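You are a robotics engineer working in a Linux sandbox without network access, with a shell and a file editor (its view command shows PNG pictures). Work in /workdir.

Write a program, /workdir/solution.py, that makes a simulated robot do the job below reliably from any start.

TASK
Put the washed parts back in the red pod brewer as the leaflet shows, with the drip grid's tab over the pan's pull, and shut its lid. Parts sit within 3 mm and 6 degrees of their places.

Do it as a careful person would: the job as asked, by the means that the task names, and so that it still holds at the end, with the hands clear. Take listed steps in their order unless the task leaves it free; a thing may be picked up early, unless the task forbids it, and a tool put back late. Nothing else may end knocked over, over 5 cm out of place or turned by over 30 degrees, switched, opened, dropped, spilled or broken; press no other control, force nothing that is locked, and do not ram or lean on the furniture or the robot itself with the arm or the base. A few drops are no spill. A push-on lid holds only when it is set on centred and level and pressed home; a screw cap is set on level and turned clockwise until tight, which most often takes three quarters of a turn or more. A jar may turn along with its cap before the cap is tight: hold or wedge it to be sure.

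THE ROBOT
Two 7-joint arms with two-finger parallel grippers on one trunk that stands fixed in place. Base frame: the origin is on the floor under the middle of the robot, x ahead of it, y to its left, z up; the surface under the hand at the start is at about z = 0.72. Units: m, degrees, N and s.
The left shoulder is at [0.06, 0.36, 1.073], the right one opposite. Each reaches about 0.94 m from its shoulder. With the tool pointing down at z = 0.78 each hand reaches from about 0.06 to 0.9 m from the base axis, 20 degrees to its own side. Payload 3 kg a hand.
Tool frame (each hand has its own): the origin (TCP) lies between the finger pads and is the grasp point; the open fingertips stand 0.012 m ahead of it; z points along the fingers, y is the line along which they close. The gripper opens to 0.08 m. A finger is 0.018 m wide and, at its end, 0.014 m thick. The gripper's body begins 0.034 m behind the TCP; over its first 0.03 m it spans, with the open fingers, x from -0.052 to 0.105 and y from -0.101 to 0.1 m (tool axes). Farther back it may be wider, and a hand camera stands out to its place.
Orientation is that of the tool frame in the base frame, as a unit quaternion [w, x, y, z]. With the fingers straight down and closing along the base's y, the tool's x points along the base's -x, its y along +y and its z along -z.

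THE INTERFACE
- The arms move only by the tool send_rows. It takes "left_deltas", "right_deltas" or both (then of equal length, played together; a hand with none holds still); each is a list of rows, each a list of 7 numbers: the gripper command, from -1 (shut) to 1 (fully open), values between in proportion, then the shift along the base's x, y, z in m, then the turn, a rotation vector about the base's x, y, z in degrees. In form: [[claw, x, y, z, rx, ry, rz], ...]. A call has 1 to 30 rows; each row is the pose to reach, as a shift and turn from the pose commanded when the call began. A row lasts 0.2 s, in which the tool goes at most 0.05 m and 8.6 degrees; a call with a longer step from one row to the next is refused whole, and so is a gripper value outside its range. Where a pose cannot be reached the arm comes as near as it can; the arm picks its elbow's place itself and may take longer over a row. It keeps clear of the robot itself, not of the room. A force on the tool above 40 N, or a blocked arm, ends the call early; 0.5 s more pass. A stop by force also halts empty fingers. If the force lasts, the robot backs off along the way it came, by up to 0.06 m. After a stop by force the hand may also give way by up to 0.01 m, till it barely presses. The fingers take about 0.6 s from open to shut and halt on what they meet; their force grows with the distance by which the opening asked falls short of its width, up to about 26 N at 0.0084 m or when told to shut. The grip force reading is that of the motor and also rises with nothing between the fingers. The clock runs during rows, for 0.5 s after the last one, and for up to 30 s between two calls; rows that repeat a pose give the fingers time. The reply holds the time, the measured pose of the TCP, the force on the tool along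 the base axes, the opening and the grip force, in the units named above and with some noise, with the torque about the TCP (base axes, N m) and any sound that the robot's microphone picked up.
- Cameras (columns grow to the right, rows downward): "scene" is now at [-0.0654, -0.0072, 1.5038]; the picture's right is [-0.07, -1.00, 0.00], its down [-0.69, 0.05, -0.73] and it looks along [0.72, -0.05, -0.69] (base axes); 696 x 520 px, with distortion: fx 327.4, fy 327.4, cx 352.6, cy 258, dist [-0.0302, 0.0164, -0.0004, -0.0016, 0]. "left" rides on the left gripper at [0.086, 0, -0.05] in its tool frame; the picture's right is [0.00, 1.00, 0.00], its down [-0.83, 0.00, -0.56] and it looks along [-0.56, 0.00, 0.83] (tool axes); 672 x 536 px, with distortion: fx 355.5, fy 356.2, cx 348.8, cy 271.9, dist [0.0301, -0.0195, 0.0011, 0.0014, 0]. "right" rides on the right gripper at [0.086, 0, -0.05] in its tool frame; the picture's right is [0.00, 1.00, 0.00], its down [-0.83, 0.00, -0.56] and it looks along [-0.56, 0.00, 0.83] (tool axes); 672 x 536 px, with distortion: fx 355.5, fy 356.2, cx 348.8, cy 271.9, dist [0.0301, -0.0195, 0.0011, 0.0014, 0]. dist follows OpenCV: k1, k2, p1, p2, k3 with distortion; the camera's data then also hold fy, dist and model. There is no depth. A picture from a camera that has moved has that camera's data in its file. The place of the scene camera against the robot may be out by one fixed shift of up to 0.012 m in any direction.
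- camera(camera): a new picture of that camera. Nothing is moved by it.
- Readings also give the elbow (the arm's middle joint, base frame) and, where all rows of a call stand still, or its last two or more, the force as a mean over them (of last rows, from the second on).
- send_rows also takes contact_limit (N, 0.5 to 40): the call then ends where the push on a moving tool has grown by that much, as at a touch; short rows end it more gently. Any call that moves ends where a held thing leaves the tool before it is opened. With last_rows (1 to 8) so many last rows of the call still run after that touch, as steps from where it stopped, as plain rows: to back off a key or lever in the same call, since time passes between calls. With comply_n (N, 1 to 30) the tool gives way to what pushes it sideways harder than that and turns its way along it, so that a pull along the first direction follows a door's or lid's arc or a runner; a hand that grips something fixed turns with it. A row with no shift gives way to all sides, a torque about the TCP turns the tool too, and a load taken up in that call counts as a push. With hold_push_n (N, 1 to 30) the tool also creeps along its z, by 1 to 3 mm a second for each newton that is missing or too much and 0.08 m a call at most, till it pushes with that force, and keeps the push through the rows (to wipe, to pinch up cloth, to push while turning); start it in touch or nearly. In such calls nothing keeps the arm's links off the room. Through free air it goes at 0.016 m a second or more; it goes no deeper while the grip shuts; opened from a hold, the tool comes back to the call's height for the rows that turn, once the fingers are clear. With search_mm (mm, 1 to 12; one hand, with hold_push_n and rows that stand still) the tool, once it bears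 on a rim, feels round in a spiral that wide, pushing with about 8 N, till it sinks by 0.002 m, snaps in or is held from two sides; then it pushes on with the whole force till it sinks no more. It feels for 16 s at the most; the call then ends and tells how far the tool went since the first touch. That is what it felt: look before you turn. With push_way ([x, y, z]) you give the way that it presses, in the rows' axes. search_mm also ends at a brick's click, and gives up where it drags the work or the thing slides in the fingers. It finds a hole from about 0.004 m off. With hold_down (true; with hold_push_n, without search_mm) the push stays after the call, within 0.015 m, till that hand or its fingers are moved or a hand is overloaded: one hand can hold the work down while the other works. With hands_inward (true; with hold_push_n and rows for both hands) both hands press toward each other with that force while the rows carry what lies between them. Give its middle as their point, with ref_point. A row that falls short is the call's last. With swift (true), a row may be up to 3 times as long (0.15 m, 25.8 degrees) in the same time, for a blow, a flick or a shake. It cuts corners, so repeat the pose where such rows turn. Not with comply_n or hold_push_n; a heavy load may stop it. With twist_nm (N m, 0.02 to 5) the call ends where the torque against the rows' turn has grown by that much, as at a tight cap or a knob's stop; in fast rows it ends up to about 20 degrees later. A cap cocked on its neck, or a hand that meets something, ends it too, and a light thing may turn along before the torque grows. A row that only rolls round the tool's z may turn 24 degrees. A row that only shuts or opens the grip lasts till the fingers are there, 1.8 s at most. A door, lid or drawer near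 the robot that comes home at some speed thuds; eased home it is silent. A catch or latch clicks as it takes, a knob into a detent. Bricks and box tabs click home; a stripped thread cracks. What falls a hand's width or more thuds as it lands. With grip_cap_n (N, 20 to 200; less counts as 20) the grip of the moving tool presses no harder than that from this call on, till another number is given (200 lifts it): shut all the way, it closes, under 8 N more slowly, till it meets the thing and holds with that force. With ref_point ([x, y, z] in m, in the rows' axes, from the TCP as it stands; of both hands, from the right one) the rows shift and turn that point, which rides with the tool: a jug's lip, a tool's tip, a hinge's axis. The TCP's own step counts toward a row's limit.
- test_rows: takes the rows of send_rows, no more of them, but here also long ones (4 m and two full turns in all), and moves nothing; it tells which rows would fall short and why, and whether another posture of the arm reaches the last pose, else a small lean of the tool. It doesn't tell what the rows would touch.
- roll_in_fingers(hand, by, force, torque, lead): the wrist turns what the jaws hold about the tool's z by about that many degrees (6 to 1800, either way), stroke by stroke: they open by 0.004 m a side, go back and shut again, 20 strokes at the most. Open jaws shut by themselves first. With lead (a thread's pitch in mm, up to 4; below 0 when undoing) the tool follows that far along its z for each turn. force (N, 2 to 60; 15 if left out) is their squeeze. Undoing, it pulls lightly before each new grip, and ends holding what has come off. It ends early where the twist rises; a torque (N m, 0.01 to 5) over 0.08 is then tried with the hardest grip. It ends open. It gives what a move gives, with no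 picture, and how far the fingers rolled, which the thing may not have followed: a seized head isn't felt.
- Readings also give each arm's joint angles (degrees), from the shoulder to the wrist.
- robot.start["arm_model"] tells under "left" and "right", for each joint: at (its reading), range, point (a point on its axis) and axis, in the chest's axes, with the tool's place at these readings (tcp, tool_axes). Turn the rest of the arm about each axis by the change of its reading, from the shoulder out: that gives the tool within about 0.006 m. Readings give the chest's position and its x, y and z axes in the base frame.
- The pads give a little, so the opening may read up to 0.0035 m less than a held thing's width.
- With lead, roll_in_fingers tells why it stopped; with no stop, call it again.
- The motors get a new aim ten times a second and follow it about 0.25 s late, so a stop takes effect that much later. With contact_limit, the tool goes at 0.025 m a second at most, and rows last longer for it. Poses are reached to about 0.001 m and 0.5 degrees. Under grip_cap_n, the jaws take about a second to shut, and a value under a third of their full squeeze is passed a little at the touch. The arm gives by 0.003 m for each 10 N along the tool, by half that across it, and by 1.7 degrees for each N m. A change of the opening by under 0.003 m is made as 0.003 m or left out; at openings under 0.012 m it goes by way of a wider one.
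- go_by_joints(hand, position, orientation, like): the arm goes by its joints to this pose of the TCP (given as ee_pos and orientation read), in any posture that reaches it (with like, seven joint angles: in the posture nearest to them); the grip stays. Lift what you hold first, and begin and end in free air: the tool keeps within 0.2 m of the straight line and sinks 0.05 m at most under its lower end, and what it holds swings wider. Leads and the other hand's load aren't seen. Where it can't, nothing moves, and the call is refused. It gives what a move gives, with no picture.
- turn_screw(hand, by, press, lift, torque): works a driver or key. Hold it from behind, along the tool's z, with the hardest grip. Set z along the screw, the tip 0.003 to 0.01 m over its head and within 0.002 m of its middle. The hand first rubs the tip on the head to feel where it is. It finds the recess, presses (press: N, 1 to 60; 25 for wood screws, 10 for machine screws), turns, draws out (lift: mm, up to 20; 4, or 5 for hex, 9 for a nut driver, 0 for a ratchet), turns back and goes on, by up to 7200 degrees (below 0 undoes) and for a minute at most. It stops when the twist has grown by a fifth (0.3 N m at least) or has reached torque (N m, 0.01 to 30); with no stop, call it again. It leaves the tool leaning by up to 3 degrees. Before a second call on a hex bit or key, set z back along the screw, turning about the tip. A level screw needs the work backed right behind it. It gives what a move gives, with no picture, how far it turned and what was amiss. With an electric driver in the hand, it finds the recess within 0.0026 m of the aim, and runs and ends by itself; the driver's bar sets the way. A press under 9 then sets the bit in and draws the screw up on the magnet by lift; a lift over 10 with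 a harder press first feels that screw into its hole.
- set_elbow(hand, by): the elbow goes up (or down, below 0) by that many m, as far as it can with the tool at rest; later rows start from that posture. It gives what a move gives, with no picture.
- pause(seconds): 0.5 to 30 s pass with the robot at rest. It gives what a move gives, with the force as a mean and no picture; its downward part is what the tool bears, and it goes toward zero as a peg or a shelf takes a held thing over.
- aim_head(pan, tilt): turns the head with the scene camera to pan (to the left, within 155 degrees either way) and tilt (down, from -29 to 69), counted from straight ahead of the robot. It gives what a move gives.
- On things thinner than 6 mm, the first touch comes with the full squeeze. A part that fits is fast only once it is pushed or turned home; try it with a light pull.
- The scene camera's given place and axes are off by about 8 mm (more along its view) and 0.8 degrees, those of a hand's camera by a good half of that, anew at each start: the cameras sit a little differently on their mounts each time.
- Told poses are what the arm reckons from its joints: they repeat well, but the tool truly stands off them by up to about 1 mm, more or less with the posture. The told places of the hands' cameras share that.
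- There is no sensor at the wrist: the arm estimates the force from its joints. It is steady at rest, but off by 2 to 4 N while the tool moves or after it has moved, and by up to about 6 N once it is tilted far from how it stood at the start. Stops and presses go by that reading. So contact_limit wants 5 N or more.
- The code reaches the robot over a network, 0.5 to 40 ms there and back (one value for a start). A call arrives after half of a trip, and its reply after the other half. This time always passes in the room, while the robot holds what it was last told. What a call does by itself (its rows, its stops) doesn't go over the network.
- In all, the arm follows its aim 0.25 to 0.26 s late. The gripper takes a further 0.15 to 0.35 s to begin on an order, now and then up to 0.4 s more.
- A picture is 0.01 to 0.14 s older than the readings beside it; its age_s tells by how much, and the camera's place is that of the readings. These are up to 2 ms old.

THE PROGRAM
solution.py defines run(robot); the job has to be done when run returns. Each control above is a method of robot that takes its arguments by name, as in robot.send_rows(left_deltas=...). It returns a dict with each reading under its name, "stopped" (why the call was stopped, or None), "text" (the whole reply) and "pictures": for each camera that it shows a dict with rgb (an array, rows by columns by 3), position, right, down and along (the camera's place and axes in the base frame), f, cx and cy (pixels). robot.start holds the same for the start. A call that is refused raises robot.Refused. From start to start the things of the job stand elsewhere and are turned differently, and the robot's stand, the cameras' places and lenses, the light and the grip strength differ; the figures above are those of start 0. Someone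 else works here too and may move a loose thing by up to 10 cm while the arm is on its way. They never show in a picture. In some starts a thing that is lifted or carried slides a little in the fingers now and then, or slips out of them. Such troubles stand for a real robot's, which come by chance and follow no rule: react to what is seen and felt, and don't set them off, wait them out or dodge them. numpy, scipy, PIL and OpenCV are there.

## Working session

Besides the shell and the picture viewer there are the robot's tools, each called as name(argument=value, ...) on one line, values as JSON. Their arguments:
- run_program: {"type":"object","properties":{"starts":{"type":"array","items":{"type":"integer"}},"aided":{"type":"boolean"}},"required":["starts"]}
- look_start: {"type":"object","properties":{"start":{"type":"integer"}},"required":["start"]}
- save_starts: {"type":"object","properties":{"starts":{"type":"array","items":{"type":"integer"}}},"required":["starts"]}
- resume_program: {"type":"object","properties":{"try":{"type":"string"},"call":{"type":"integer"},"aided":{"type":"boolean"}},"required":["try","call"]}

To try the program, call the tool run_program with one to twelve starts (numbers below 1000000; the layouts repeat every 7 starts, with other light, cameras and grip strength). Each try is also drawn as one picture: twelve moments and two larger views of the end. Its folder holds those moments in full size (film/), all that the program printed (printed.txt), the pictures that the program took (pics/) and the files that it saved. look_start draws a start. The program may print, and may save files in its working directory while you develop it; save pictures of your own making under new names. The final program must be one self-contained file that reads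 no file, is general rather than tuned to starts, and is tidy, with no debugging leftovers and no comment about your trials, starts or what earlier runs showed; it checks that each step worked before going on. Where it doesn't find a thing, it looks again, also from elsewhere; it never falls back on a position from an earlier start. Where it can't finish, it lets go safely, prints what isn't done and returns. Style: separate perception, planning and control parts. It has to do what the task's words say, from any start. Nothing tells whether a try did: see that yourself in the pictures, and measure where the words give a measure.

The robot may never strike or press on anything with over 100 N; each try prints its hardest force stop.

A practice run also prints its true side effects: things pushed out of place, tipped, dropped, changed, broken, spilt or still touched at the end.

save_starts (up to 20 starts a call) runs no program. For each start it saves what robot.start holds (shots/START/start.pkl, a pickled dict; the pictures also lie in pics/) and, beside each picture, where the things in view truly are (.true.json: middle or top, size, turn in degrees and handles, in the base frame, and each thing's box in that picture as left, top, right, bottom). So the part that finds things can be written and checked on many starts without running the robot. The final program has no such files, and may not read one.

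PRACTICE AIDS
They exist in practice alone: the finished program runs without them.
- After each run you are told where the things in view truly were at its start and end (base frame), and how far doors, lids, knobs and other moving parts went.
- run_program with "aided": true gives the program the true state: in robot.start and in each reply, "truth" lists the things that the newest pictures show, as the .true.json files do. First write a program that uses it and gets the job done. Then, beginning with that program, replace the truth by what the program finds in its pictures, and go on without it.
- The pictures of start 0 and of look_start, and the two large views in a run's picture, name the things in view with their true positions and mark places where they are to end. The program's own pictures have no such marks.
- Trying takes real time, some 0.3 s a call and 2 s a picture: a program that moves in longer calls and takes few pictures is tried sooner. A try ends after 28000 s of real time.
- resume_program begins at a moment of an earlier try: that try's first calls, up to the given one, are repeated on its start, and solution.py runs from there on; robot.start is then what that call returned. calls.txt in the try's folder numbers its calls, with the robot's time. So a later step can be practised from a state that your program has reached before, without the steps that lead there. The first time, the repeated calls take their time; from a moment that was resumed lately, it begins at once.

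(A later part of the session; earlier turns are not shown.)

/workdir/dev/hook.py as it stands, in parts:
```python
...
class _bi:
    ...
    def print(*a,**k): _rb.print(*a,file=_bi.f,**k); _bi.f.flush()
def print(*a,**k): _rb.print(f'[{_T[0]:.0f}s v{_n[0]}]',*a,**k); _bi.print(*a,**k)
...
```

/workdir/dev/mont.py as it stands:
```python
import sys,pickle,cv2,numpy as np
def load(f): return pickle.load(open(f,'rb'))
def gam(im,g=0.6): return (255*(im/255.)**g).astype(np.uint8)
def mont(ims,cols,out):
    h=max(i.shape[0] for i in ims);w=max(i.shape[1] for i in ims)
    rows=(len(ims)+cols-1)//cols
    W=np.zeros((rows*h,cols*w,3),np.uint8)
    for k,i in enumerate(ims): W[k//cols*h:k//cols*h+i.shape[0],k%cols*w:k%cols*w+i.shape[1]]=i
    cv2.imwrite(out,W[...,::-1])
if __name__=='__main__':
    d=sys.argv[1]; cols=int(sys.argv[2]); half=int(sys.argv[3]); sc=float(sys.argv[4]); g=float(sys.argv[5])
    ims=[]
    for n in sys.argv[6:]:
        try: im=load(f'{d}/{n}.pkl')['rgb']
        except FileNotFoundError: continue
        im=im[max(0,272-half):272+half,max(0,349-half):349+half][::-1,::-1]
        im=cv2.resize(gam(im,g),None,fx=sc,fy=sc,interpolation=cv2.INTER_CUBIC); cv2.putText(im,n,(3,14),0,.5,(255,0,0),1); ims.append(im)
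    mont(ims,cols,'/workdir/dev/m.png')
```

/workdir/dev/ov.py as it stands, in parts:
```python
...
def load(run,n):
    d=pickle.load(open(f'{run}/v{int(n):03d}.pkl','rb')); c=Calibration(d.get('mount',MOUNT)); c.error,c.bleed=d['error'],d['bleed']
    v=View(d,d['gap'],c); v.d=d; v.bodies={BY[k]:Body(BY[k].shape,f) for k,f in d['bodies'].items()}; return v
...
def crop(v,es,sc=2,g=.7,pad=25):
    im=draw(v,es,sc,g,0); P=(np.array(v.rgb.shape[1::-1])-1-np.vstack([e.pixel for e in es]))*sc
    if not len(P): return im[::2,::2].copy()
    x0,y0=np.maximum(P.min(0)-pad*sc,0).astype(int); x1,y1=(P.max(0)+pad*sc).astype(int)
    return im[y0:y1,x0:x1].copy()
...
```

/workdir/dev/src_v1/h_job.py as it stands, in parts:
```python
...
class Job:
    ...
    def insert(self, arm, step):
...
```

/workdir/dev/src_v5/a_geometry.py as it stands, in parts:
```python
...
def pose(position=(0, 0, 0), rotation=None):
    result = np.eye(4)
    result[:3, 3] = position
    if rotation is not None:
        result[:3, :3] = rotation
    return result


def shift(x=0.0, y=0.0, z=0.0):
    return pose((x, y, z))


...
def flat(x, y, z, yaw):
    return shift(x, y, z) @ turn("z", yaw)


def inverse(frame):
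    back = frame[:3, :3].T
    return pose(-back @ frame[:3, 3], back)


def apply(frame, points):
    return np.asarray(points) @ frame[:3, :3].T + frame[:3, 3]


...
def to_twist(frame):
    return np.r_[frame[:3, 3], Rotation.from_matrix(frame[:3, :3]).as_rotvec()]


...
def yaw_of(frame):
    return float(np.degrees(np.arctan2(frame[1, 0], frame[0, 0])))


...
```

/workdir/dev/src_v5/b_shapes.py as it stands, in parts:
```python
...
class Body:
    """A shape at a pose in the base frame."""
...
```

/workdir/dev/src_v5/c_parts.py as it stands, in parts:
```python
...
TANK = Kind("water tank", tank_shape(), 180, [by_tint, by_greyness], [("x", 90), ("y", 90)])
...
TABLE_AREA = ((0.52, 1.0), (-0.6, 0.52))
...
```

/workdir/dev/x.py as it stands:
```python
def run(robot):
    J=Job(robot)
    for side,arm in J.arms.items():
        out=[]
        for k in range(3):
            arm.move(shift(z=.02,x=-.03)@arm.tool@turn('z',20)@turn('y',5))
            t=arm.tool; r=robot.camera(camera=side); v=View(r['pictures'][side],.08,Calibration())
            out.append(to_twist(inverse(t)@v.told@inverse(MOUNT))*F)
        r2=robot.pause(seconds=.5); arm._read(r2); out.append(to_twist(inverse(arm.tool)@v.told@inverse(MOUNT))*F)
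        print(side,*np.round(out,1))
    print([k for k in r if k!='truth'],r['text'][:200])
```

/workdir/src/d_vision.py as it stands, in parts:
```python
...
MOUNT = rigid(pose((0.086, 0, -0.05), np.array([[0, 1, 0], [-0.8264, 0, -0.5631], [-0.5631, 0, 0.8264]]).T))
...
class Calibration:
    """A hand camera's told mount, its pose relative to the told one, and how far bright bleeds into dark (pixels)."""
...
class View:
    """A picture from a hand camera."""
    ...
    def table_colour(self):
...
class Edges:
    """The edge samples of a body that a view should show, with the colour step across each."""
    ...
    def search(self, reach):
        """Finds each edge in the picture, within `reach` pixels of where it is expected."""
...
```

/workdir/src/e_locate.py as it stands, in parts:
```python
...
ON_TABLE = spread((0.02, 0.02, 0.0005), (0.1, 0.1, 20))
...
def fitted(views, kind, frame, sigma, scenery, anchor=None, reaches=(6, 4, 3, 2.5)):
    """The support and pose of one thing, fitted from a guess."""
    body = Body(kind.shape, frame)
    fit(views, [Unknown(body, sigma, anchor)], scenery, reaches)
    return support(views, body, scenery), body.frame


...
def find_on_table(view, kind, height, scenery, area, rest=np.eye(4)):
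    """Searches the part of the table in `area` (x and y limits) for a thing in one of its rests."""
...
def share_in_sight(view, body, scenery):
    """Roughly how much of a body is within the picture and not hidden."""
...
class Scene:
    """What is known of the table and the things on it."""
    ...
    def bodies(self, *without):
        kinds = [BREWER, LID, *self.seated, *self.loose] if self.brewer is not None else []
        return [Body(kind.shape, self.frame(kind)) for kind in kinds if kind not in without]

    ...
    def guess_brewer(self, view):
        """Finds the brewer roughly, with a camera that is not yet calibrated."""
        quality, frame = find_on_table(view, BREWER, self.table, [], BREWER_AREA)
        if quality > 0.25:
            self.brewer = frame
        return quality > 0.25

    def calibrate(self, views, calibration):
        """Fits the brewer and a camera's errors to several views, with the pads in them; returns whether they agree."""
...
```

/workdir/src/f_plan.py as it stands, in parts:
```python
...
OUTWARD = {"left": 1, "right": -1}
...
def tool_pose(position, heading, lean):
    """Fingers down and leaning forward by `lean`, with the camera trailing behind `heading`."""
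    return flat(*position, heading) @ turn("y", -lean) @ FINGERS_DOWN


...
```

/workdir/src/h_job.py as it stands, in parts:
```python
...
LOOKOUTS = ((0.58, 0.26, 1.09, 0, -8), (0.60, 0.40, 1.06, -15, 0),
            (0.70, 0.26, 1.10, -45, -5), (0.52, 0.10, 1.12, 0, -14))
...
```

run_program(starts=[1001,1002,1003,1004,1005,1006,1007,1008,1009,1010,1011,1012])

```text
start 1001: the program ran to its end; ended at 687 s after 334 calls; force stops 0; side effects: none; picture: runs/033_start1001/film.png
truly, at the start (base frame, m): red pod brewer middle [0.713, -0.042, 0.833], turned -75.0 degrees; pod holder middle [0.706, 0.12, 0.752], turned -86.0 degrees; slim water tank middle [0.731, -0.411, 0.8], turned -80.0 degrees; water filter middle [0.627, -0.216, 0.793], turned -94.0 degrees; tank cover middle [0.784, -0.245, 0.733], turned 18.0 degrees; black drip pan middle [0.634, 0.218, 0.733], turned -91.0 degrees; drip grid middle [0.854, 0.172, 0.73], turned -89.0 degrees; red pod brewer lid middle [0.733, 0.0, 0.992], turned to 105.0 degrees (shut 0.0, open 105.0)
truly, at the end (base frame, m): red pod brewer middle [0.71, -0.042, 0.833], turned -75.0 degrees; slim water tank middle [0.764, -0.088, 0.812], turned -75.0 degrees; water filter middle [0.764, -0.088, 0.809], turned -35.0 degrees; tank cover middle [0.764, -0.088, 0.898], turned -75.0 degrees; black drip pan middle [0.636, -0.025, 0.745], turned -75.0 degrees; drip grid middle [0.649, -0.022, 0.762], turned -75.0 degrees; pod brewer leaflet middle [1.025, 0.346, 0.853], turned -90.0 degrees; red pod brewer lid middle [0.665, -0.017, 0.939], turned to -0.0 degrees (shut 0.0, open 105.0)
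truly, parts that move: red pod brewer lid turns from 0 (shut) to 105 (open) degrees: 105 at the start, -0 to 105 on the way, -0 at the end
Setback: the drip pan slipped out of the fingers.
Setback: the drip pan slipped out of the fingers.
Setback: the drip grid slipped out of the fingers.
Setback: the water tank met something on its way in.
Setback: the water tank is no longer where it was.
Setback: the water filter slipped out of the fingers.
All parts are in place and the lid is shut.

start 1002: the program ran to its end; ended at 474 s after 243 calls; force stops 0; side effects: none; picture: runs/033_start1002/film.png
truly, at the start (base frame, m): red pod brewer middle [0.728, -0.026, 0.833], turned -96.0 degrees; pod holder middle [0.601, 0.131, 0.752], turned -106.0 degrees; slim water tank middle [0.862, -0.385, 0.8], turned -93.0 degrees; water filter middle [0.625, -0.242, 0.793], turned -53.0 degrees; tank cover middle [0.739, -0.252, 0.733], turned 19.0 degrees; black drip pan middle [0.672, 0.265, 0.733], turned -47.0 degrees; drip grid middle [0.841, 0.191, 0.73], turned -114.0 degrees; red pod brewer lid middle [0.762, 0.007, 0.992], turned to 105.0 degrees (shut 0.0, open 105.0)
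truly, at the end (base frame, m): red pod brewer middle [0.727, -0.025, 0.833], turned -96.0 degrees; slim water tank middle [0.761, -0.087, 0.812], turned -96.0 degrees; water filter middle [0.761, -0.086, 0.809], turned -14.0 degrees; tank cover middle [0.762, -0.086, 0.898], turned 84.0 degrees; black drip pan middle [0.664, 0.017, 0.745], turned -96.0 degrees; drip grid middle [0.677, 0.015, 0.762], turned -96.0 degrees; red pod brewer lid middle [0.694, 0.015, 0.939], turned to -0.0 degrees (shut 0.0, open 105.0)
truly, parts that move: red pod brewer lid turns from 0 (shut) to 105 (open) degrees: 105 at the start, -0 to 105 on the way, -0 at the end
Setback: the drip grid has been moved.
Setback: the drip grid has turned too far in the fingers.
Setback: the pod holder has been moved.
All parts are in place and the lid is shut.

start 1003: the program ran to its end; ended at 461 s after 241 calls; force stops 0; side effects: none; picture: runs/033_start1003/film.png
truly, at the start (base frame, m): red pod brewer middle [0.679, -0.072, 0.833], turned -102.0 degrees; pod holder middle [0.588, 0.085, 0.752], turned -95.0 degrees; slim water tank middle [0.896, -0.402, 0.8], turned -109.0 degrees; water filter middle [0.643, -0.306, 0.793], turned -77.0 degrees; tank cover middle [0.759, -0.269, 0.733], turned 14.0 degrees; black drip pan middle [0.739, 0.191, 0.733], turned -99.0 degrees; drip grid middle [0.833, 0.331, 0.73], turned -62.0 degrees; red pod brewer lid middle [0.716, -0.043, 0.992], turned to 105.0 degrees (shut 0.0, open 105.0)
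truly, at the end (base frame, m): red pod brewer middle [0.676, -0.071, 0.833], turned -101.0 degrees; slim water tank middle [0.704, -0.136, 0.812], turned -102.0 degrees; water filter middle [0.704, -0.136, 0.809], turned -45.0 degrees; tank cover middle [0.704, -0.136, 0.898], turned -101.0 degrees; black drip pan middle [0.618, -0.023, 0.745], turned -101.0 degrees; drip grid middle [0.631, -0.025, 0.762], turned -101.0 degrees; red pod brewer lid middle [0.647, -0.029, 0.939], turned to 0.0 degrees (shut 0.0, open 105.0)
truly, parts that move: red pod brewer lid turns from 0 (shut) to 105 (open) degrees: 105 at the start, -0 to 105 on the way, 0 at the end
Setback: the pod holder has been moved.
All parts are in place and the lid is shut.

start 1004: the program ran to its end; ended at 426 s after 220 calls; force stops 0; side effects: none; picture: runs/033_start1004/film.png
truly, at the start (base frame, m): red pod brewer middle [0.695, -0.084, 0.833], turned -98.0 degrees; pod holder middle [0.621, 0.108, 0.752], turned -101.0 degrees; slim water tank middle [0.725, -0.427, 0.8], turned -71.0 degrees; water filter middle [0.663, -0.326, 0.793], turned -111.0 degrees; tank cover middle [0.839, -0.3, 0.733], turned 5.0 degrees; black drip pan middle [0.764, 0.122, 0.733], turned -104.0 degrees; drip grid middle [0.894, 0.28, 0.73], turned -85.0 degrees; red pod brewer lid middle [0.73, -0.053, 0.992], turned to 105.0 degrees (shut 0.0, open 105.0)
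truly, at the end (base frame, m): red pod brewer middle [0.69, -0.083, 0.833], turned -98.0 degrees; slim water tank middle [0.722, -0.145, 0.812], turned -98.0 degrees; water filter middle [0.722, -0.145, 0.809], turned -76.0 degrees; tank cover middle [0.72, -0.145, 0.898], turned -98.0 degrees; black drip pan middle [0.628, -0.038, 0.745], turned -98.0 degrees; drip grid middle [0.642, -0.041, 0.762], turned -98.0 degrees; red pod brewer lid middle [0.658, -0.042, 0.939], turned to 0.0 degrees (shut 0.0, open 105.0)
truly, parts that move: red pod brewer lid turns from 0 (shut) to 105 (open) degrees: 105 at the start, -0 to 105 on the way, 0 at the end
All parts are in place and the lid is shut.

start 1005: the program ran to its end; ended at 501 s after 140 calls; force stops 0; side effects: none; picture: runs/033_start1005/film.png
truly, at the start (base frame, m): red pod brewer middle [0.714, -0.038, 0.833], turned -78.0 degrees; pod holder middle [0.733, 0.121, 0.752], turned -91.0 degrees; slim water tank middle [0.835, -0.437, 0.8], turned -80.0 degrees; water filter middle [0.717, -0.214, 0.793], turned -69.0 degrees; tank cover middle [0.915, -0.229, 0.733], turned -3.0 degrees; black drip pan middle [0.679, 0.223, 0.733], turned -91.0 degrees; drip grid middle [0.84, 0.257, 0.73], turned -65.0 degrees; red pod brewer lid middle [0.736, 0.004, 0.992], turned to 105.0 degrees (shut 0.0, open 105.0)
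truly, at the end (base frame, m): red pod brewer middle [0.714, -0.038, 0.833], turned -78.0 degrees; pod holder middle [0.733, 0.121, 0.752], turned -91.0 degrees; slim water tank middle [0.835, -0.437, 0.8], turned -80.0 degrees; water filter middle [0.717, -0.214, 0.793], turned -69.0 degrees; tank cover middle [0.915, -0.229, 0.733], turned -3.0 degrees; black drip pan middle [0.642, -0.016, 0.745], turned -78.0 degrees; drip grid middle [0.655, -0.014, 0.762], turned -78.0 degrees; red pod brewer lid middle [0.736, 0.004, 0.992], turned to 105.0 degrees (shut 0.0, open 105.0)
truly, parts that move: red pod brewer lid turns from 0 (shut) to 105 (open) degrees: 105 at the start, 105 to 105 on the way, 105 at the end
Stopping, since the water tank is nowhere to be seen. Not done: the water tank is not in, the water filter is not in, the tank cover is not in, the pod holder is not in, the lid is not shut.

start 1006: the program ran to its end; ended at 685 s after 297 calls; force stops 0; side effects: none; picture: runs/033_start1006/film.png
truly, at the start (base frame, m): red pod brewer middle [0.704, -0.041, 0.833], turned -74.0 degrees; pod holder middle [0.632, 0.13, 0.752], turned -78.0 degrees; slim water tank middle [0.868, -0.406, 0.8], turned -82.0 degrees; water filter middle [0.666, -0.281, 0.793], turned -121.0 degrees; tank cover middle [0.775, -0.283, 0.733], turned -26.0 degrees; black drip pan middle [0.648, 0.262, 0.733], turned -104.0 degrees; drip grid middle [0.83, 0.17, 0.73], turned -73.0 degrees; red pod brewer lid middle [0.723, 0.002, 0.992], turned to 105.0 degrees (shut 0.0, open 105.0)
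truly, at the end (base frame, m): red pod brewer middle [0.704, -0.041, 0.833], turned -74.0 degrees; pod holder middle [0.694, 0.375, 0.746], turned -180.0 degrees; slim water tank middle [0.759, -0.086, 0.812], turned -74.0 degrees; water filter middle [0.759, -0.086, 0.809], turned -62.0 degrees; tank cover middle [0.758, -0.086, 0.898], turned 106.0 degrees; black drip pan middle [0.63, -0.025, 0.745], turned -74.0 degrees; drip grid middle [0.644, -0.022, 0.762], turned -74.0 degrees; red pod brewer lid middle [0.723, 0.002, 0.992], turned to 105.0 degrees (shut 0.0, open 105.0)
truly, parts that move: red pod brewer lid turns from 0 (shut) to 105 (open) degrees: 105 at the start, 105 to 105 on the way, 105 at the end
Setback: the tank cover slipped out of the fingers.
Setback: the pod holder slipped out of the fingers.
Setback: the pod holder slipped out of the fingers.
Setback: no hand can get at the pod holder.
Setback: no hand can get at the pod holder.
Setback: no hand can get at the pod holder.
Setback: no hand can get at the pod holder.
Setback: no hand can get at the pod holder.
Setback: no hand can get at the pod holder.
Setback: no hand can get at the pod holder.
Setback: no hand can get at the pod holder.
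Setback: no hand can get at the pod holder.
Setback: no hand can get at the pod holder.
Stopping, since too many setbacks. Not done: the pod holder is not in, the lid is not shut.

start 1007: the program ran to its end; ended at 506 s after 260 calls; force stops 0; side effects: none; picture: runs/033_start1007/film.png
truly, at the start (base frame, m): red pod brewer middle [0.684, -0.066, 0.833], turned -71.0 degrees; pod holder middle [0.701, 0.114, 0.752], turned -90.0 degrees; slim water tank middle [0.728, -0.404, 0.8], turned -83.0 degrees; water filter middle [0.724, -0.275, 0.793], turned -65.0 degrees; tank cover middle [0.843, -0.29, 0.733], turned -10.0 degrees; black drip pan middle [0.632, 0.22, 0.733], turned -85.0 degrees; drip grid middle [0.826, 0.32, 0.73], turned -94.0 degrees; red pod brewer lid middle [0.701, -0.022, 0.992], turned to 105.0 degrees (shut 0.0, open 105.0)
truly, at the end (base frame, m): red pod brewer middle [0.681, -0.066, 0.833], turned -70.0 degrees; slim water tank middle [0.739, -0.107, 0.812], turned -71.0 degrees; water filter middle [0.739, -0.107, 0.809], turned -9.0 degrees; tank cover middle [0.738, -0.108, 0.898], turned 110.0 degrees; black drip pan middle [0.606, -0.055, 0.745], turned -70.0 degrees; drip grid middle [0.619, -0.05, 0.762], turned -70.0 degrees; red pod brewer lid middle [0.634, -0.044, 0.939], turned to -0.0 degrees (shut 0.0, open 105.0)
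truly, parts that move: red pod brewer lid turns from 0 (shut) to 105 (open) degrees: 105 at the start, -0 to 105 on the way, -0 at the end
Setback: the tank cover slipped out of the fingers.
Setback: the tank cover slipped out of the fingers.
All parts are in place and the lid is shut.

start 1008: the program ran to its end; ended at 500 s after 239 calls; force stops 0; side effects: none; picture: runs/033_start1008/film.png
truly, at the start (base frame, m): red pod brewer middle [0.713, -0.042, 0.833], turned -75.0 degrees; pod holder middle [0.706, 0.12, 0.752], turned -86.0 degrees; slim water tank middle [0.731, -0.411, 0.8], turned -80.0 degrees; water filter middle [0.627, -0.216, 0.793], turned -94.0 degrees; tank cover middle [0.784, -0.245, 0.733], turned 18.0 degrees; black drip pan middle [0.634, 0.218, 0.733], turned -91.0 degrees; drip grid middle [0.854, 0.172, 0.73], turned -89.0 degrees; red pod brewer lid middle [0.733, 0.0, 0.992], turned to 105.0 degrees (shut 0.0, open 105.0)
truly, at the end (base frame, m): red pod brewer middle [0.764, -0.031, 0.833], turned -96.0 degrees; slim water tank middle [0.798, -0.093, 0.812], turned -96.0 degrees; water filter middle [0.798, -0.092, 0.809], turned -52.0 degrees; tank cover middle [0.799, -0.093, 0.898], turned 84.0 degrees; black drip pan middle [0.701, 0.01, 0.745], turned -96.0 degrees; drip grid middle [0.715, 0.009, 0.762], turned -96.0 degrees; pod brewer leaflet middle [1.025, 0.346, 0.853], turned -90.0 degrees; red pod brewer lid middle [0.731, 0.008, 0.939], turned to -0.0 degrees (shut 0.0, open 105.0)
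truly, parts that move: red pod brewer lid turns from 0 (shut) to 105 (open) degrees: 105 at the start, -0 to 105 on the way, -0 at the end
Setback: the pictures of the brewer do not agree.
All parts are in place and the lid is shut.

start 1009: the program ran to its end; ended at 416 s after 225 calls; force stops 0; side effects: none; picture: runs/033_start1009/film.png
truly, at the start (base frame, m): red pod brewer middle [0.728, -0.026, 0.833], turned -96.0 degrees; pod holder middle [0.601, 0.131, 0.752], turned -106.0 degrees; slim water tank middle [0.862, -0.385, 0.8], turned -93.0 degrees; water filter middle [0.625, -0.242, 0.793], turned -53.0 degrees; tank cover middle [0.739, -0.252, 0.733], turned 19.0 degrees; black drip pan middle [0.672, 0.265, 0.733], turned -47.0 degrees; drip grid middle [0.841, 0.191, 0.73], turned -114.0 degrees; red pod brewer lid middle [0.762, 0.007, 0.992], turned to 105.0 degrees (shut 0.0, open 105.0)
truly, at the end (base frame, m): red pod brewer middle [0.725, -0.025, 0.833], turned -96.0 degrees; slim water tank middle [0.759, -0.087, 0.812], turned -97.0 degrees; water filter middle [0.76, -0.087, 0.809], turned -16.0 degrees; tank cover middle [0.759, -0.087, 0.898], turned 84.0 degrees; black drip pan middle [0.663, 0.017, 0.745], turned -96.0 degrees; drip grid middle [0.676, 0.016, 0.762], turned -96.0 degrees; red pod brewer lid middle [0.692, 0.015, 0.939], turned to -0.0 degrees (shut 0.0, open 105.0)
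truly, parts that move: red pod brewer lid turns from 0 (shut) to 105 (open) degrees: 105 at the start, 0 to 105 on the way, -0 at the end
All parts are in place and the lid is shut.

start 1010: the program ran to its end; ended at 439 s after 237 calls; force stops 0; side effects: none; picture: runs/033_start1010/film.png
truly, at the start (base frame, m): red pod brewer middle [0.679, -0.072, 0.833], turned -102.0 degrees; pod holder middle [0.588, 0.085, 0.752], turned -95.0 degrees; slim water tank middle [0.896, -0.402, 0.8], turned -109.0 degrees; water filter middle [0.643, -0.306, 0.793], turned -77.0 degrees; tank cover middle [0.759, -0.269, 0.733], turned 14.0 degrees; black drip pan middle [0.739, 0.191, 0.733], turned -99.0 degrees; drip grid middle [0.833, 0.331, 0.73], turned -62.0 degrees; red pod brewer lid middle [0.716, -0.043, 0.992], turned to 105.0 degrees (shut 0.0, open 105.0)
truly, at the end (base frame, m): red pod brewer middle [0.677, -0.071, 0.833], turned -102.0 degrees; slim water tank middle [0.705, -0.137, 0.812], turned -102.0 degrees; water filter middle [0.705, -0.137, 0.809], turned -46.0 degrees; tank cover middle [0.704, -0.137, 0.898], turned -102.0 degrees; black drip pan middle [0.619, -0.023, 0.745], turned -102.0 degrees; drip grid middle [0.632, -0.026, 0.762], turned -102.0 degrees; red pod brewer lid middle [0.648, -0.029, 0.939], turned to -0.0 degrees (shut 0.0, open 105.0)
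truly, parts that move: red pod brewer lid turns from 0 (shut) to 105 (open) degrees: 105 at the start, -0 to 105 on the way, -0 at the end
All parts are in place and the lid is shut.

start 1011: the program ran to its end; ended at 404 s after 154 calls; force stops 0; side effects: none; picture: runs/033_start1011/film.png
truly, at the start (base frame, m): red pod brewer middle [0.695, -0.084, 0.833], turned -98.0 degrees; pod holder middle [0.621, 0.108, 0.752], turned -101.0 degrees; slim water tank middle [0.725, -0.427, 0.8], turned -71.0 degrees; water filter middle [0.663, -0.326, 0.793], turned -111.0 degrees; tank cover middle [0.839, -0.3, 0.733], turned 5.0 degrees; black drip pan middle [0.764, 0.122, 0.733], turned -104.0 degrees; drip grid middle [0.894, 0.28, 0.73], turned -85.0 degrees; red pod brewer lid middle [0.73, -0.053, 0.992], turned to 105.0 degrees (shut 0.0, open 105.0)
truly, at the end (base frame, m): red pod brewer middle [0.695, -0.084, 0.833], turned -98.0 degrees; pod holder middle [0.621, 0.108, 0.752], turned -101.0 degrees; slim water tank middle [0.726, -0.147, 0.812], turned -98.0 degrees; water filter middle [0.804, -0.205, 0.734], turned -73.0 degrees; tank cover middle [0.839, -0.3, 0.733], turned 5.0 degrees; black drip pan middle [0.634, -0.039, 0.745], turned -98.0 degrees; drip grid middle [0.647, -0.041, 0.762], turned -98.0 degrees; red pod brewer lid middle [0.73, -0.053, 0.992], turned to 105.0 degrees (shut 0.0, open 105.0)
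truly, parts that move: red pod brewer lid turns from 0 (shut) to 105 (open) degrees: 105 at the start, 105 to 105 on the way, 105 at the end
Setback: the water filter slipped out of the fingers.
Setback: no hand can get at the water filter.
Setback: no hand can get at the water filter.
Setback: no hand can get at the water filter.
Setback: no hand can get at the water filter.
Setback: no hand can get at the water filter.
Setback: no hand can get at the water filter.
Setback: no hand can get at the water filter.
Setback: no hand can get at the water filter.
Setback: no hand can get at the water filter.
Setback: no hand can get at the water filter.
Setback: no hand can get at the water filter.
Setback: no hand can get at the water filter.
Setback: no hand can get at the water filter.
Stopping, since too many setbacks. Not done: the water filter is not in, the tank cover is not in, the pod holder is not in, the lid is not shut.

start 1012: the program ran to its end; ended at 439 s after 230 calls; force stops 0; side effects: none; picture: runs/033_start1012/film.png
truly, at the start (base frame, m): red pod brewer middle [0.714, -0.038, 0.833], turned -78.0 degrees; pod holder middle [0.733, 0.121, 0.752], turned -91.0 degrees; slim water tank middle [0.835, -0.437, 0.8], turned -80.0 degrees; water filter middle [0.717, -0.214, 0.793], turned -69.0 degrees; tank cover middle [0.915, -0.229, 0.733], turned -3.0 degrees; black drip pan middle [0.679, 0.223, 0.733], turned -91.0 degrees; drip grid middle [0.84, 0.257, 0.73], turned -65.0 degrees; red pod brewer lid middle [0.736, 0.004, 0.992], turned to 105.0 degrees (shut 0.0, open 105.0)
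truly, at the end (base frame, m): red pod brewer middle [0.713, -0.038, 0.833], turned -78.0 degrees; slim water tank middle [0.764, -0.086, 0.812], turned -78.0 degrees; water filter middle [0.765, -0.085, 0.809], turned -12.0 degrees; tank cover middle [0.765, -0.086, 0.898], turned -77.0 degrees; black drip pan middle [0.64, -0.017, 0.745], turned -78.0 degrees; drip grid middle [0.653, -0.015, 0.762], turned -78.0 degrees; red pod brewer lid middle [0.669, -0.011, 0.939], turned to -0.0 degrees (shut 0.0, open 105.0)
truly, parts that move: red pod brewer lid turns from 0 (shut) to 105 (open) degrees: 105 at the start, 0 to 105 on the way, -0 at the end
All parts are in place and the lid is shut.
```

```bash
cd /workdir && ls runs/033_start1005 runs/033_start1005/pics | head -80; cat dev/hook.py; cat dev/t1.py; cat dev/mkresume.py; cat dev/show.py
```

```text
runs/033_start1005:
calls.txt
film
film.png
pics
printed.txt
solution.py

runs/033_start1005/pics:
000_left.json
000_left.png
000_right.json
000_right.png
000_scene.json
000_scene.png
005_right.json
005_right.png
008_right.json
008_right.png
010_right.json
010_right.png
013_right.json
013_right.png
015_right.json
015_right.png
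020_left.json
020_left.png
023_left.json
023_left.png
025_left.json
025_left.png
028_left.json
028_left.png
030_left.json
030_left.png
035_right.json
035_right.png
038_right.json
038_right.png
041_right.json
041_right.png
044_right.json
044_right.png
049_left.json
049_left.png
052_left.json
052_left.png
055_left.json
055_left.png
058_left.json
058_left.png
063_left.json
063_left.png
065_left.json
065_left.png
074_right.json
074_right.png
077_right.json
077_right.png
079_right.json
079_right.png
081_right.json
081_right.png
084_left.json
084_left.png
085_right.json
085_right.png
093_right.json
093_right.png
095_right.json
095_right.png
098_right.json
098_right.png
100_right.json
100_right.png
105_left.json
105_left.png
108_left.json
108_left.png
110_left.json
# ---- development only ----
import pickle as _pk, builtins as _rb, time as _tm
class _bi:
    f=open('log.txt','a',buffering=1)
    def print(*a,**k): _rb.print(*a,file=_bi.f,**k); _bi.f.flush()
def print(*a,**k): _rb.print(f'[{_T[0]:.0f}s v{_n[0]}]',*a,**k); _bi.print(*a,**k)
np.set_printoptions(suppress=True, linewidth=200, precision=2)
F=np.array([1e3]*3+[57.296]*3)
_n=[0]; _look=Arm.look; _JOB=[None]; _init=Job.__init__; _T=[0]
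_TR={}; _LAST=[None]
def _newinit(self,robot):
    cam=robot.camera
    def camera(**k):
        r=cam(**k); _TR.clear(); _TR.update({t['name']:t for t in r.get('truth',[])}); return r
    robot.camera=camera
    for sd in ('left','right'):
        if sd not in robot.start.get('pictures',{}): robot.start.setdefault('pictures',{})[sd]=cam(camera=sd)['pictures'][sd]
    _init(self,robot); _JOB[0]=self; _bi.print('mounts',[round(gap_between(a.calibration.mount,MOUNT)[0]*1e3,1) for a in self.arms.values()])
def TRUTH(kind,frame):
    t=[t for n,t in _TR.items() if n.endswith(kind.name)]
    if not t: return ''
    c=apply(frame,kind.middle)
    return f"ERR {np.round((c-t[0]['centre'])*1e3,1)} tilt {tilt_of(frame):.1f}/{t[0].get('tilt')}"

Job.__init__=_newinit
def _newlook(self):
    v=_look(self); _n[0]+=1; J=_JOB[0]; S=J.scene
    B={k.name:S.frame(k) for k in ([BREWER,LID,*S.seated,*S.loose] if S.brewer is not None else [])}
    for a in J.arms.values():
        if a.load: B[a.load.kind.name]=a.tool@a.load.hold
    _pk.dump(dict(rgb=np.round(v.rgb*255).astype(np.uint8),position=v.told[:3,3],right=v.told[:3,0],down=v.told[:3,1],along=v.told[:3,2],f=v.focal[0],fy=v.focal[1],cx=v.centre[0],cy=v.centre[1],dist=v.lens,gap=self.gap,side=self.side,error=self.calibration.error,mount=self.calibration.mount,bleed=self.calibration.bleed,table=S.table,bodies=B,seated=[k.name for k in S.seated],load=self.load and self.load.kind.name,truth=dict(_TR),hand=(J.other(self).gap,J.other(self).tool)),open(f'v{_n[0]:03d}.pkl','wb'))
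    _bi.print(f'[v{_n[0]} t={_T[0]:.0f}]',end=' '); return v
Arm.look=_newlook
_rd=Arm._read
def _newread(self,reply):
    _T[0]=reply["time_s"]; _LAST[0]=reply
    if reply.get('stopped') and 'as much as was asked' not in str(reply['stopped']) : _bi.print('<<stop',_T[0],reply['stopped'][:110],'at',np.round(reply[self.side+'_ee_pos'],3).tolist(),'>>')
    snd=[l for l in reply.get('text','').split('\n') if 'sound' in l or 'heard' in l]
    if snd: _bi.print('<<',_T[0],snd,'>>')
    return _rd(self,reply)
Arm._read=_newread
def _wrap(name,show):
    f=globals()[name]
    def g(*a,**k):
        t=_tm.process_time(); r=f(*a,**k); show(r,_tm.process_time()-t,*a,**k); return r
    globals()[name]=g
def _fr(f): return None if f is None else f'({f[0,3]:.4f},{f[1,3]:.4f},{f[2,3]:.4f}) yaw {yaw_of(f):.1f} tilt {tilt_of(f):.0f}'
_wrap('find_on_table',lambda r,t,v,k,*a,**kw:_bi.print(f'find {k.name} {r[0]:.2f} {_fr(r[1])} {t:.1f}s'))
_wrap('plan_transfer',lambda r,t,step,scene,*a:_bi.print(f'\nPLAN {step.kind.name} at {_fr(scene.loose[step.kind])}:',r and (r.kind.name,r.side,f'w {r.grip.width} heading {heading_of(r.side,r.tool):.0f} lean {180-tilt_of(r.tool):.0f} stop',_fr(r.stop)),f'{t:.1f}s'))
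_follow=Scene.follow
def _newfollow(self,view,kind):
    b=self.loose[kind]; r=_follow(self,view,kind)
    _bi.print('follow',kind.name,r,f'{support([view],Body(kind.shape,self.loose[kind]),self.bodies(kind)):.2f}',np.round(to_twist(inverse(b)@self.loose[kind])*F,1)[[0,1,2,5]]); return r
Scene.follow=_newfollow
_snd=Arm._send
def _newsend(self,poses,**k):
    r=_snd(self,poses,**k); d,a=gap_between(self.tool,poses[-1])
    open('joints.txt','a').write(f"{_T[0]:.0f} v{_n[0]} {self.side} {np.round(self.tool[:3,3],3)} h {heading_of(self.side,self.tool):.0f} lean {180-tilt_of(self.tool):.0f} {_LAST[0][self.side+'_joint angles']} {_LAST[0][self.side+'_elbow']} {self.force}\n")
    if not r and not k and (d>.003 or a>1.5): _bi.print(f'<<short {self.side} {d*1e3:.0f} mm {a:.1f} deg goal',_fr(poses[-1]),f'heading {heading_of(self.side,poses[-1]):.0f} stretch {np.linalg.norm(wrist_of(self.side,poses[-1])-SHOULDERS[self.side]):.3f}',_LAST[0].get(self.side+'_joint angles'),'>>')
    return r
Arm._send=_newsend

def _method(cls,name,show):
    f=getattr(cls,name)
    def g(self,*a,**k):
        r=f(self,*a,**k); show(r,self,*a,**k); return r
    setattr(cls,name,g)
def _tw(a,b): return np.round(to_twist(inverse(a)@b)*F,1)
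_fitted=fitted; _Q=[]
def fitted(*a,**k):
    r=_fitted(*a,**k); _Q.append((a[1],r)); del _Q[:-60]; return r
_method(Scene,'calibrate',lambda r,S,views,c:_bi.print('calib',r,[round(support([v],Body(BREWER.shape,S.brewer),S.bodies(BREWER)),2) for v in views],np.round(to_twist(c.error)*F,2),round(c.bleed,2)))
_method(Scene,'brewer_in',lambda r,S,*a:_bi.print(f'(brewer {_Q[-1][1][0]:.2f} {_tw(S.brewer,r)[:3]})',end=' '))
_method(Scene,'track_brewer',lambda r,S,*a:_bi.print(f'track {r} {_Q[-1][1][0]:.2f}',_fr(S.brewer)))
_method(Scene,'read_lid',lambda r,S,*a:_bi.print(f'lid read {r} {S.lid:.1f}'))
_method(Load,'measure',lambda r,L,v,tool,sc:_bi.print(f'held {support([v],Body(L.kind.shape,tool@L.hold),sc):.2f} hold',np.round(to_twist(L.hold@L.grip.tool)*F,1),'at',_tw(_JOB[0].scene.place(STEP_OF[L.kind]),tool@L.hold) if STEP_OF[L.kind].parent in (BREWER,*_JOB[0].scene.seated) else '',TRUTH(L.kind,tool@L.hold)))
_method(Arm,'follow',lambda r,A,poses,limit:_bi.print('  feel',r,A.force,'short',np.round((A.tool-poses[-1])[:3,3]*1e3,1)))
_method(Arm,'press',lambda r,A,d,f:_bi.print('  press',f,A.force,'z %.4f'%A.tool[2,3]))
_method(Arm,'grasp',lambda r,A,w:_bi.print('  gap',A.gap,_LAST[0][A.side+'_gripper_force']))
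_method(Arm,'unwind',lambda r,A,t:_bi.print('UNWIND',A.side))
def _placed(r,J,arm,step):
    for k,(q,f) in _Q[-2:]: _bi.print('placed',k.name,round(q,2),_tw(J.scene.place(step),f),TRUTH(k,f))
_method(Job,'confirm',_placed)
_lu=Job.line_up
def _newlu(self,arm,step,off): _bi.print('TRY',step.kind.name); return _lu(self,arm,step,off)
Job.line_up=_newlu
_method(Scene,'support_in_place',lambda r,S,v,st:_bi.print('inplace',st.kind.name,round(r,2)))
_wrap('plan_drawing',lambda r,t,scene: r is not None and _bi.print('DRAW',_fr(scene.brewer),'->',_fr(r)))
import sys; sys.path.insert(0,'/workdir/dev')
from ov import *
def scene_of(v):
    S=Scene(); S.table=v.d['table']; S.brewer=v.bodies[BREWER].frame
    for k,b in v.bodies.items():
        if k in (BREWER,LID): continue
        if k.name in v.d['seated']: S.seated[k]=inverse(S.brewer)@b.frame
        else: S.loose[k]=b.frame
    return S
if __name__=='__main__':
    print(forearm_of('right',tool_pose((.887,-.227,.795),-2,30))[0],forearm_of('left',tool_pose((.887,.227,.795),-2,30))[0])
    S=scene_of(load('/workdir/runs/017_start4',46))
    sp=Space('right',.06,S.bodies(COVER),S.table)
    for lean in (18,21,24,27,30):
        t=tool_pose((.9131,-.2287,.748),-2,lean); print(lean,[round(sp.clearance(backed(t,d)),4) for d in (0,.03,.055,.08)])
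    r=plan_transfer(STEP_OF[COVER],S); print(r and (r.kind.name,r.side,r.grip.width,heading_of(r.side,r.tool),180-tilt_of(r.tool),r.stop))
    for run,n in (('017_start3',54),('017_start5',61),('014_start0',6)):
        S=scene_of(load('/workdir/runs/'+run,n))
        for st in STEPS:
            later=[x.kind for x in STEPS[STEPS.index(st):]]
            sp=Space(st.side,st.grips[0].opening,S.bodies(*later),S.table)
            t=S.place(st)@st.grips[0].tool; c,r=forearm_of(st.side,t)
            print(run,st.kind.name,round(sp.clearance(t),4),round(min(np.min(o.distance(c)-r) for o in sp.obstacles),3))
    v=load('/workdir/runs/017_start5',53); S=scene_of(v); fr=S.loose.pop(HOLDER); g=STEP_OF[HOLDER].grips[0]
    sp=Space('left',.05,S.bodies(),S.table,Body(HOLDER.shape,inverse(g.tool)))
    t=fr@g.tool; print([round(sp.clearance(shift(z=z)@t),4) for z in np.arange(.02,.3,.02)],sp.clearance(S.place(STEP_OF[HOLDER],(0,0,.069))@g.tool))
"""python3 dev/mkresume.py RUN N 'code' -> dev/x.py : restores the state saved with view N, prints the call number of that view"""
import sys,pickle,glob,re
run,n,code=sys.argv[1],int(sys.argv[2]),sys.argv[3]
D=[pickle.load(open(f,'rb')) for f in sorted(glob.glob(run+'/v*.pkl'))]
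d=D[n-1]; cal={x['side']:(x['error'].tolist(),float(x['bleed']),x.get('mount',None) is not None and x['mount'].tolist()) for x in D[:max(n,12)]}
open('/workdir/dev/x.py','w').write(f'''
def run(robot):
    J=Job(robot); S=J.scene; BY={{k.name:k for k in (BREWER,PAN,GRID,TANK,FILTER,COVER,HOLDER,LID)}}
    for s,(e,b,m) in {cal!r}.items(): c=J.arms[s].calibration; c.error,c.bleed,c.mount=np.array(e),b,np.array(m) if m else MOUNT
    B={ {k:v.tolist() for k,v in d['bodies'].items()}!r}; S.table={float(d['table'])}; S.brewer=np.array(B.pop('brewer')); B.pop('lid')
    for k,f in B.items():
        if k in {d['seated']!r}: S.seated[BY[k]]=inverse(S.brewer)@np.array(f)
        else: S.loose[BY[k]]=np.array(f)
'''+''.join('    '+l+'\n' for l in code.split('\n')))
L=[l for l in open(run+'/calls.txt') if 'camera' in l]
print(L[n-1])
import sys; sys.path.insert(0,'/workdir/dev')
from ov import *
ims=[]
for a in sys.argv[3:]:
    r,n=a.split(':'); v=load('/workdir/runs/'+r,n); im=np.ascontiguousarray((v.rgb*255).astype(np.uint8)[::-1,::-1]); 
    im=cv2.resize(im,None,fx=float(sys.argv[2]),fy=float(sys.argv[2]),interpolation=cv2.INTER_CUBIC)
    cv2.putText(im,a,(3,14),0,.5,(255,0,0),1); ims.append(im)
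mont(ims,int(sys.argv[1]),'/workdir/dev/m.png')
```

View /workdir/runs/033_start1005/film.png

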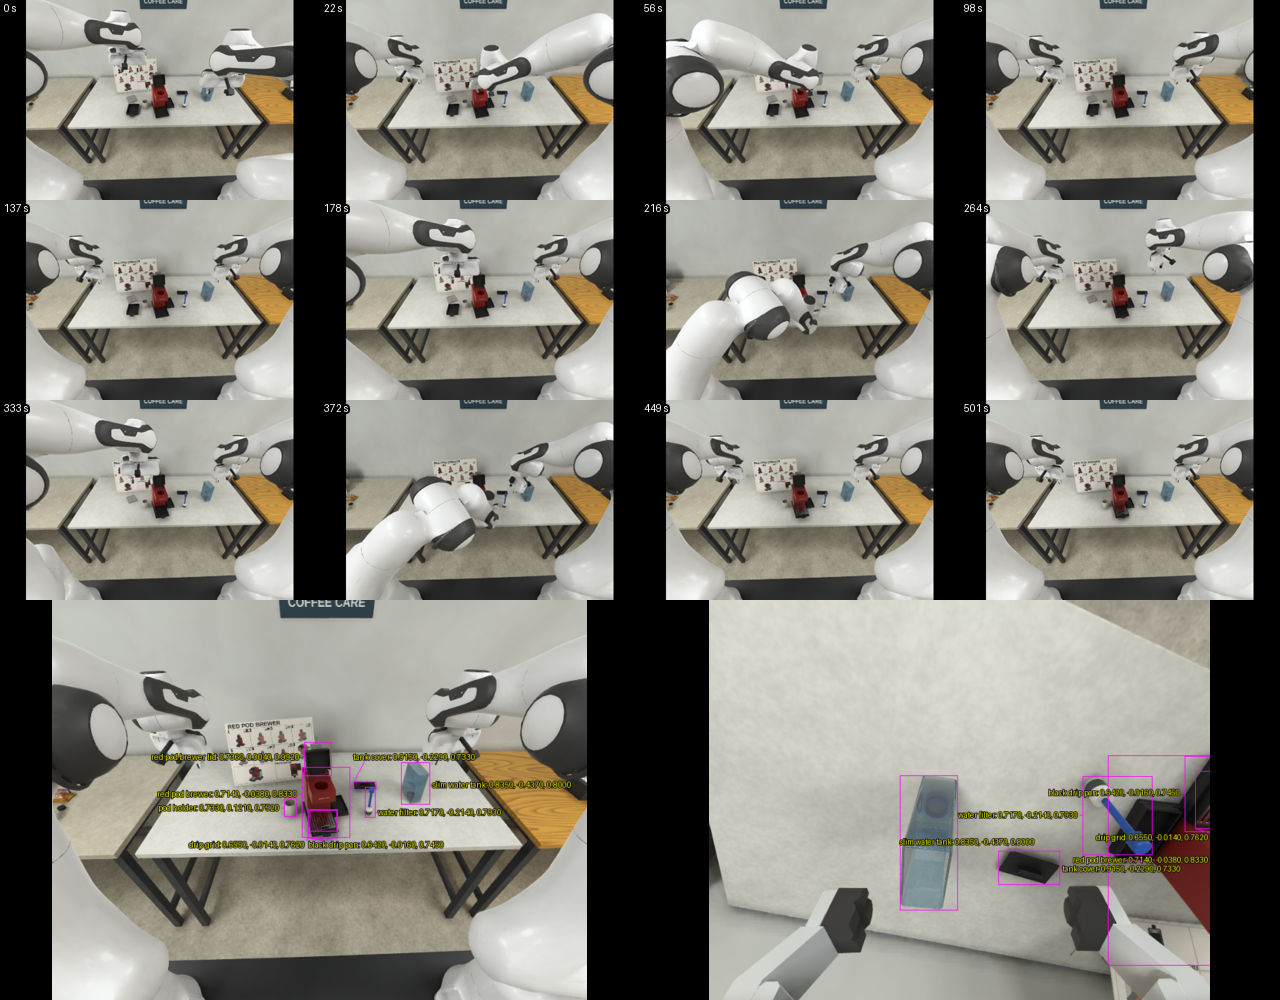

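```bash
cd /workdir && cat dev/ov.py; cat runs/033_start1005/pics/005_right.json; head -20 runs/033_start1005/calls.txt | cut -c1-200
```

```text
"""python3 dev/ov.py RUN cols scale half kind1,kind2 n1 n2 ... : overlays of the state saved with the NEXT view's bodies if suffix +"""
import sys; sys.path.insert(0,'/workdir/dev')
from core import *
BY={k.name:k for k in (BREWER,PAN,GRID,TANK,FILTER,COVER,HOLDER,LID)}
def load(run,n):
    d=pickle.load(open(f'{run}/v{int(n):03d}.pkl','rb')); c=Calibration(d.get('mount',MOUNT)); c.error,c.bleed=d['error'],d['bleed']
    v=View(d,d['gap'],c); v.d=d; v.bodies={BY[k]:Body(BY[k].shape,f) for k,f in d['bodies'].items()}; return v
F=np.array([1e3]*3+[57.296]*3)
np.set_printoptions(suppress=True,linewidth=200,precision=2)
def crop(v,es,sc=2,g=.7,pad=25):
    im=draw(v,es,sc,g,0); P=(np.array(v.rgb.shape[1::-1])-1-np.vstack([e.pixel for e in es]))*sc
    if not len(P): return im[::2,::2].copy()
    x0,y0=np.maximum(P.min(0)-pad*sc,0).astype(int); x1,y1=(P.max(0)+pad*sc).astype(int)
    return im[y0:y1,x0:x1].copy()
def over(run,n,kind,sc=2,g=.7,frame=None,pad=25):
    v=load(run,n); b=v.bodies[kind] if frame is None else Body(kind.shape,frame)
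    e=Edges(v,b,[x for k,x in v.bodies.items() if k is not kind]).search(2.5)
    im=crop(v,[e],sc,g,pad); cv2.putText(im,f'{n} {kind.name}',(3,14),0,.5,(255,0,0),1); return im
{"position": [0.503, -0.2601, 1.1516], "right": [-0.0034, 1.0, 0.0022], "down": [0.8984, 0.0021, 0.4392], "along": [0.4391, 0.0035, -0.8984], "f": 355.5, "cx": 348.8, "cy": 271.9, "fy": 356.2, "dist": [0.0301, -0.0195, 0.0011, 0.0014, 0], "model": "radial", "age_s": 0.027}1 3.2 s send_rows
2 4.5 s send_rows
3 6.8 s send_rows
4 6.8 s camera
5 14.7 s send_rows
6 14.7 s camera
7 17.9 s send_rows
8 17.9 s camera
9 21.6 s send_rows
10 21.6 s camera
11 24.6 s send_rows
12 24.6 s camera
13 40.0 s send_rows
14 41.3 s send_rows
15 43.9 s send_rows
16 43.9 s camera
17 48.4 s send_rows
18 48.4 s camera
19 51.9 s send_rows
20 51.9 s camera
```

```bash
cd /workdir && cat dev/core.py; cat > dev/rp.py <<'E'
"""replay of an unhooked run's pictures"""
import sys; sys.path.insert(0,'/workdir/dev')
from ov import *
def pics(run,side): return [f[:-5] for f in sorted(glob.glob(f'/workdir/runs/{run}/pics/*_{side}.json')) if not f.endswith(f'000_{side}.json')]
def pic(p):
    d=json.load(open(p+'.json')); d['rgb']=cv2.imread(p+'.png')[:,:,::-1].copy(); return d
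def replay(run,side,S=None,k=0):
    P=[pic(p) for p in pics(run,side)]
    tool=tool_pose((LOOKOUTS[0][0],LOOKOUTS[0][1]*OUTWARD[side],LOOKOUTS[0][2]),0,LOOKOUTS[0][4])
    cam=pose(P[0]['position'],np.column_stack([P[0]['right'],P[0]['down'],P[0]['along']]))
    ahead=(apply(inverse(tool),P[0]['position'])-MOUNT[:3,3])[2]/MOUNT[2,2]
    c=Calibration(MOUNT@shift(z=ahead if abs(ahead)>.003 else 0)); V=[View(p,.08,c) for p in P]
    if S is None: S=Scene(); S.guess_brewer(V[0])
    print('calib',S.calibrate(V[k:k+5],c),to_twist(c.error)*F,c.bleed,'ahead',ahead)
    return S,V
E
cat > dev/t30.py <<'E'
from rp import *
S,V=replay('033_start1005','right')
true=flat(.835,-.437,.72,10)
ims=[]
for i in (0,5,6,7,8):
    v=V[i]
    q,f=fitted([v],TANK,true,ON_TABLE,S.bodies())
    q2,f2=find_on_table(v,TANK,S.table,S.bodies(),TABLE_AREA)
    print(i,round(q,2),f[:3,3],yaw_of(f),share_in_sight(v,Body(TANK.shape,f),S.bodies()),'| find',round(q2,2),f2 is not None and (f2[:3,3],yaw_of(f2)), v.table_colour())
    e=Edges(v,Body(TANK.shape,f),S.bodies()).search(2.5)
    if len(e): ims.append(crop(v,[e],3,1))
mont(ims,3,'/workdir/dev/m.png')
E
cd dev && python3 t30.py
```

```text
import sys,glob,pickle,json,os,time
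sys.path.insert(0,'/workdir/dev')
for f in sorted(glob.glob('/workdir/src/[a-y]_*.py')): exec(compile(open(f).read(),f,'exec'))
from mont import mont,gam
KINDS={'red pod brewer':BREWER,'pod holder':HOLDER,'slim water tank':TANK,'water filter':FILTER,'tank cover':COVER,'black drip pan':PAN,'drip grid':GRID}
OFF={BREWER:(0,.036),PAN:(.0125,0)}
F=np.array([1e3]*3+[57.296]*3)
def true_frames(things):
    things=things["things"] if isinstance(things,dict) else things
    return {KINDS[t['name']]:flat(*t['centre'][:2],t['foot_top_z'][0],t['yaw']+90)@shift(*OFF.get(KINDS[t['name']],(0,0))) for t in things if t['name'] in KINDS}
def draw(view,edges,sc=2,g=.7,h=260):
    im=cv2.resize(gam((view.rgb*255).astype(np.uint8),g),None,fx=sc,fy=sc,interpolation=cv2.INTER_CUBIC)
    for e in edges:
        for i,p in enumerate(e.pixel):
            q=(p+.5)*sc-.5; ok=e.found[i] and abs(e.offset[i])<1
            cv2.circle(im,tuple(np.round(q*8).astype(int)),10,(0,255,0) if ok else ((255,255,0) if e.found[i] else (255,0,255)),-1,cv2.LINE_AA,3)
    if h:
        P=np.vstack([e.pixel for e in edges]); c=(P.min(0)+P.max(0))/2*sc
        c=np.clip(c,h,np.array(im.shape[1::-1])-h).astype(int); im=im[c[1]-h:c[1]+h,c[0]-h:c[0]+h]
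    return np.ascontiguousarray(im[::-1,::-1])
calib True [ 0.59 -1.29 -9.57  0.1   0.13  0.54] 0.36118166588126616 ahead -0.0003438854056078222
0 0.65 [ 0.83 -0.43  0.72] 3.444323105262495 0.5510204081632653 | find 0.59 (array([ 0.83, -0.43,  0.72]), 3.4502833650972233) [1. 1. 1.]
5 0.57 [ 0.83 -0.43  0.72] 2.7338468933225815 0.5714285714285714 | find 0.45 (array([ 0.94, -0.46,  0.72]), -20.243002668220885) [1. 1. 1.]
6 0.7 [ 0.84 -0.44  0.72] 10.31282336238852 1.0 | find 0.7 (array([ 0.84, -0.44,  0.72]), 10.315393011950745) [1. 1. 1.]
7 0.4 [ 0.84 -0.44  0.72] 10.041887647928865 1.0 | find 0.44 (array([ 0.86, -0.46,  0.72]), -91.4686162593342) [1. 1. 1.]
8 0.17 [ 0.84 -0.44  0.72] 10.546959288004974 0.22448979591836735 | find 0.33 (array([ 0.84, -0.41,  0.72]), 45.59117034690579) [1. 1. 1.]
```

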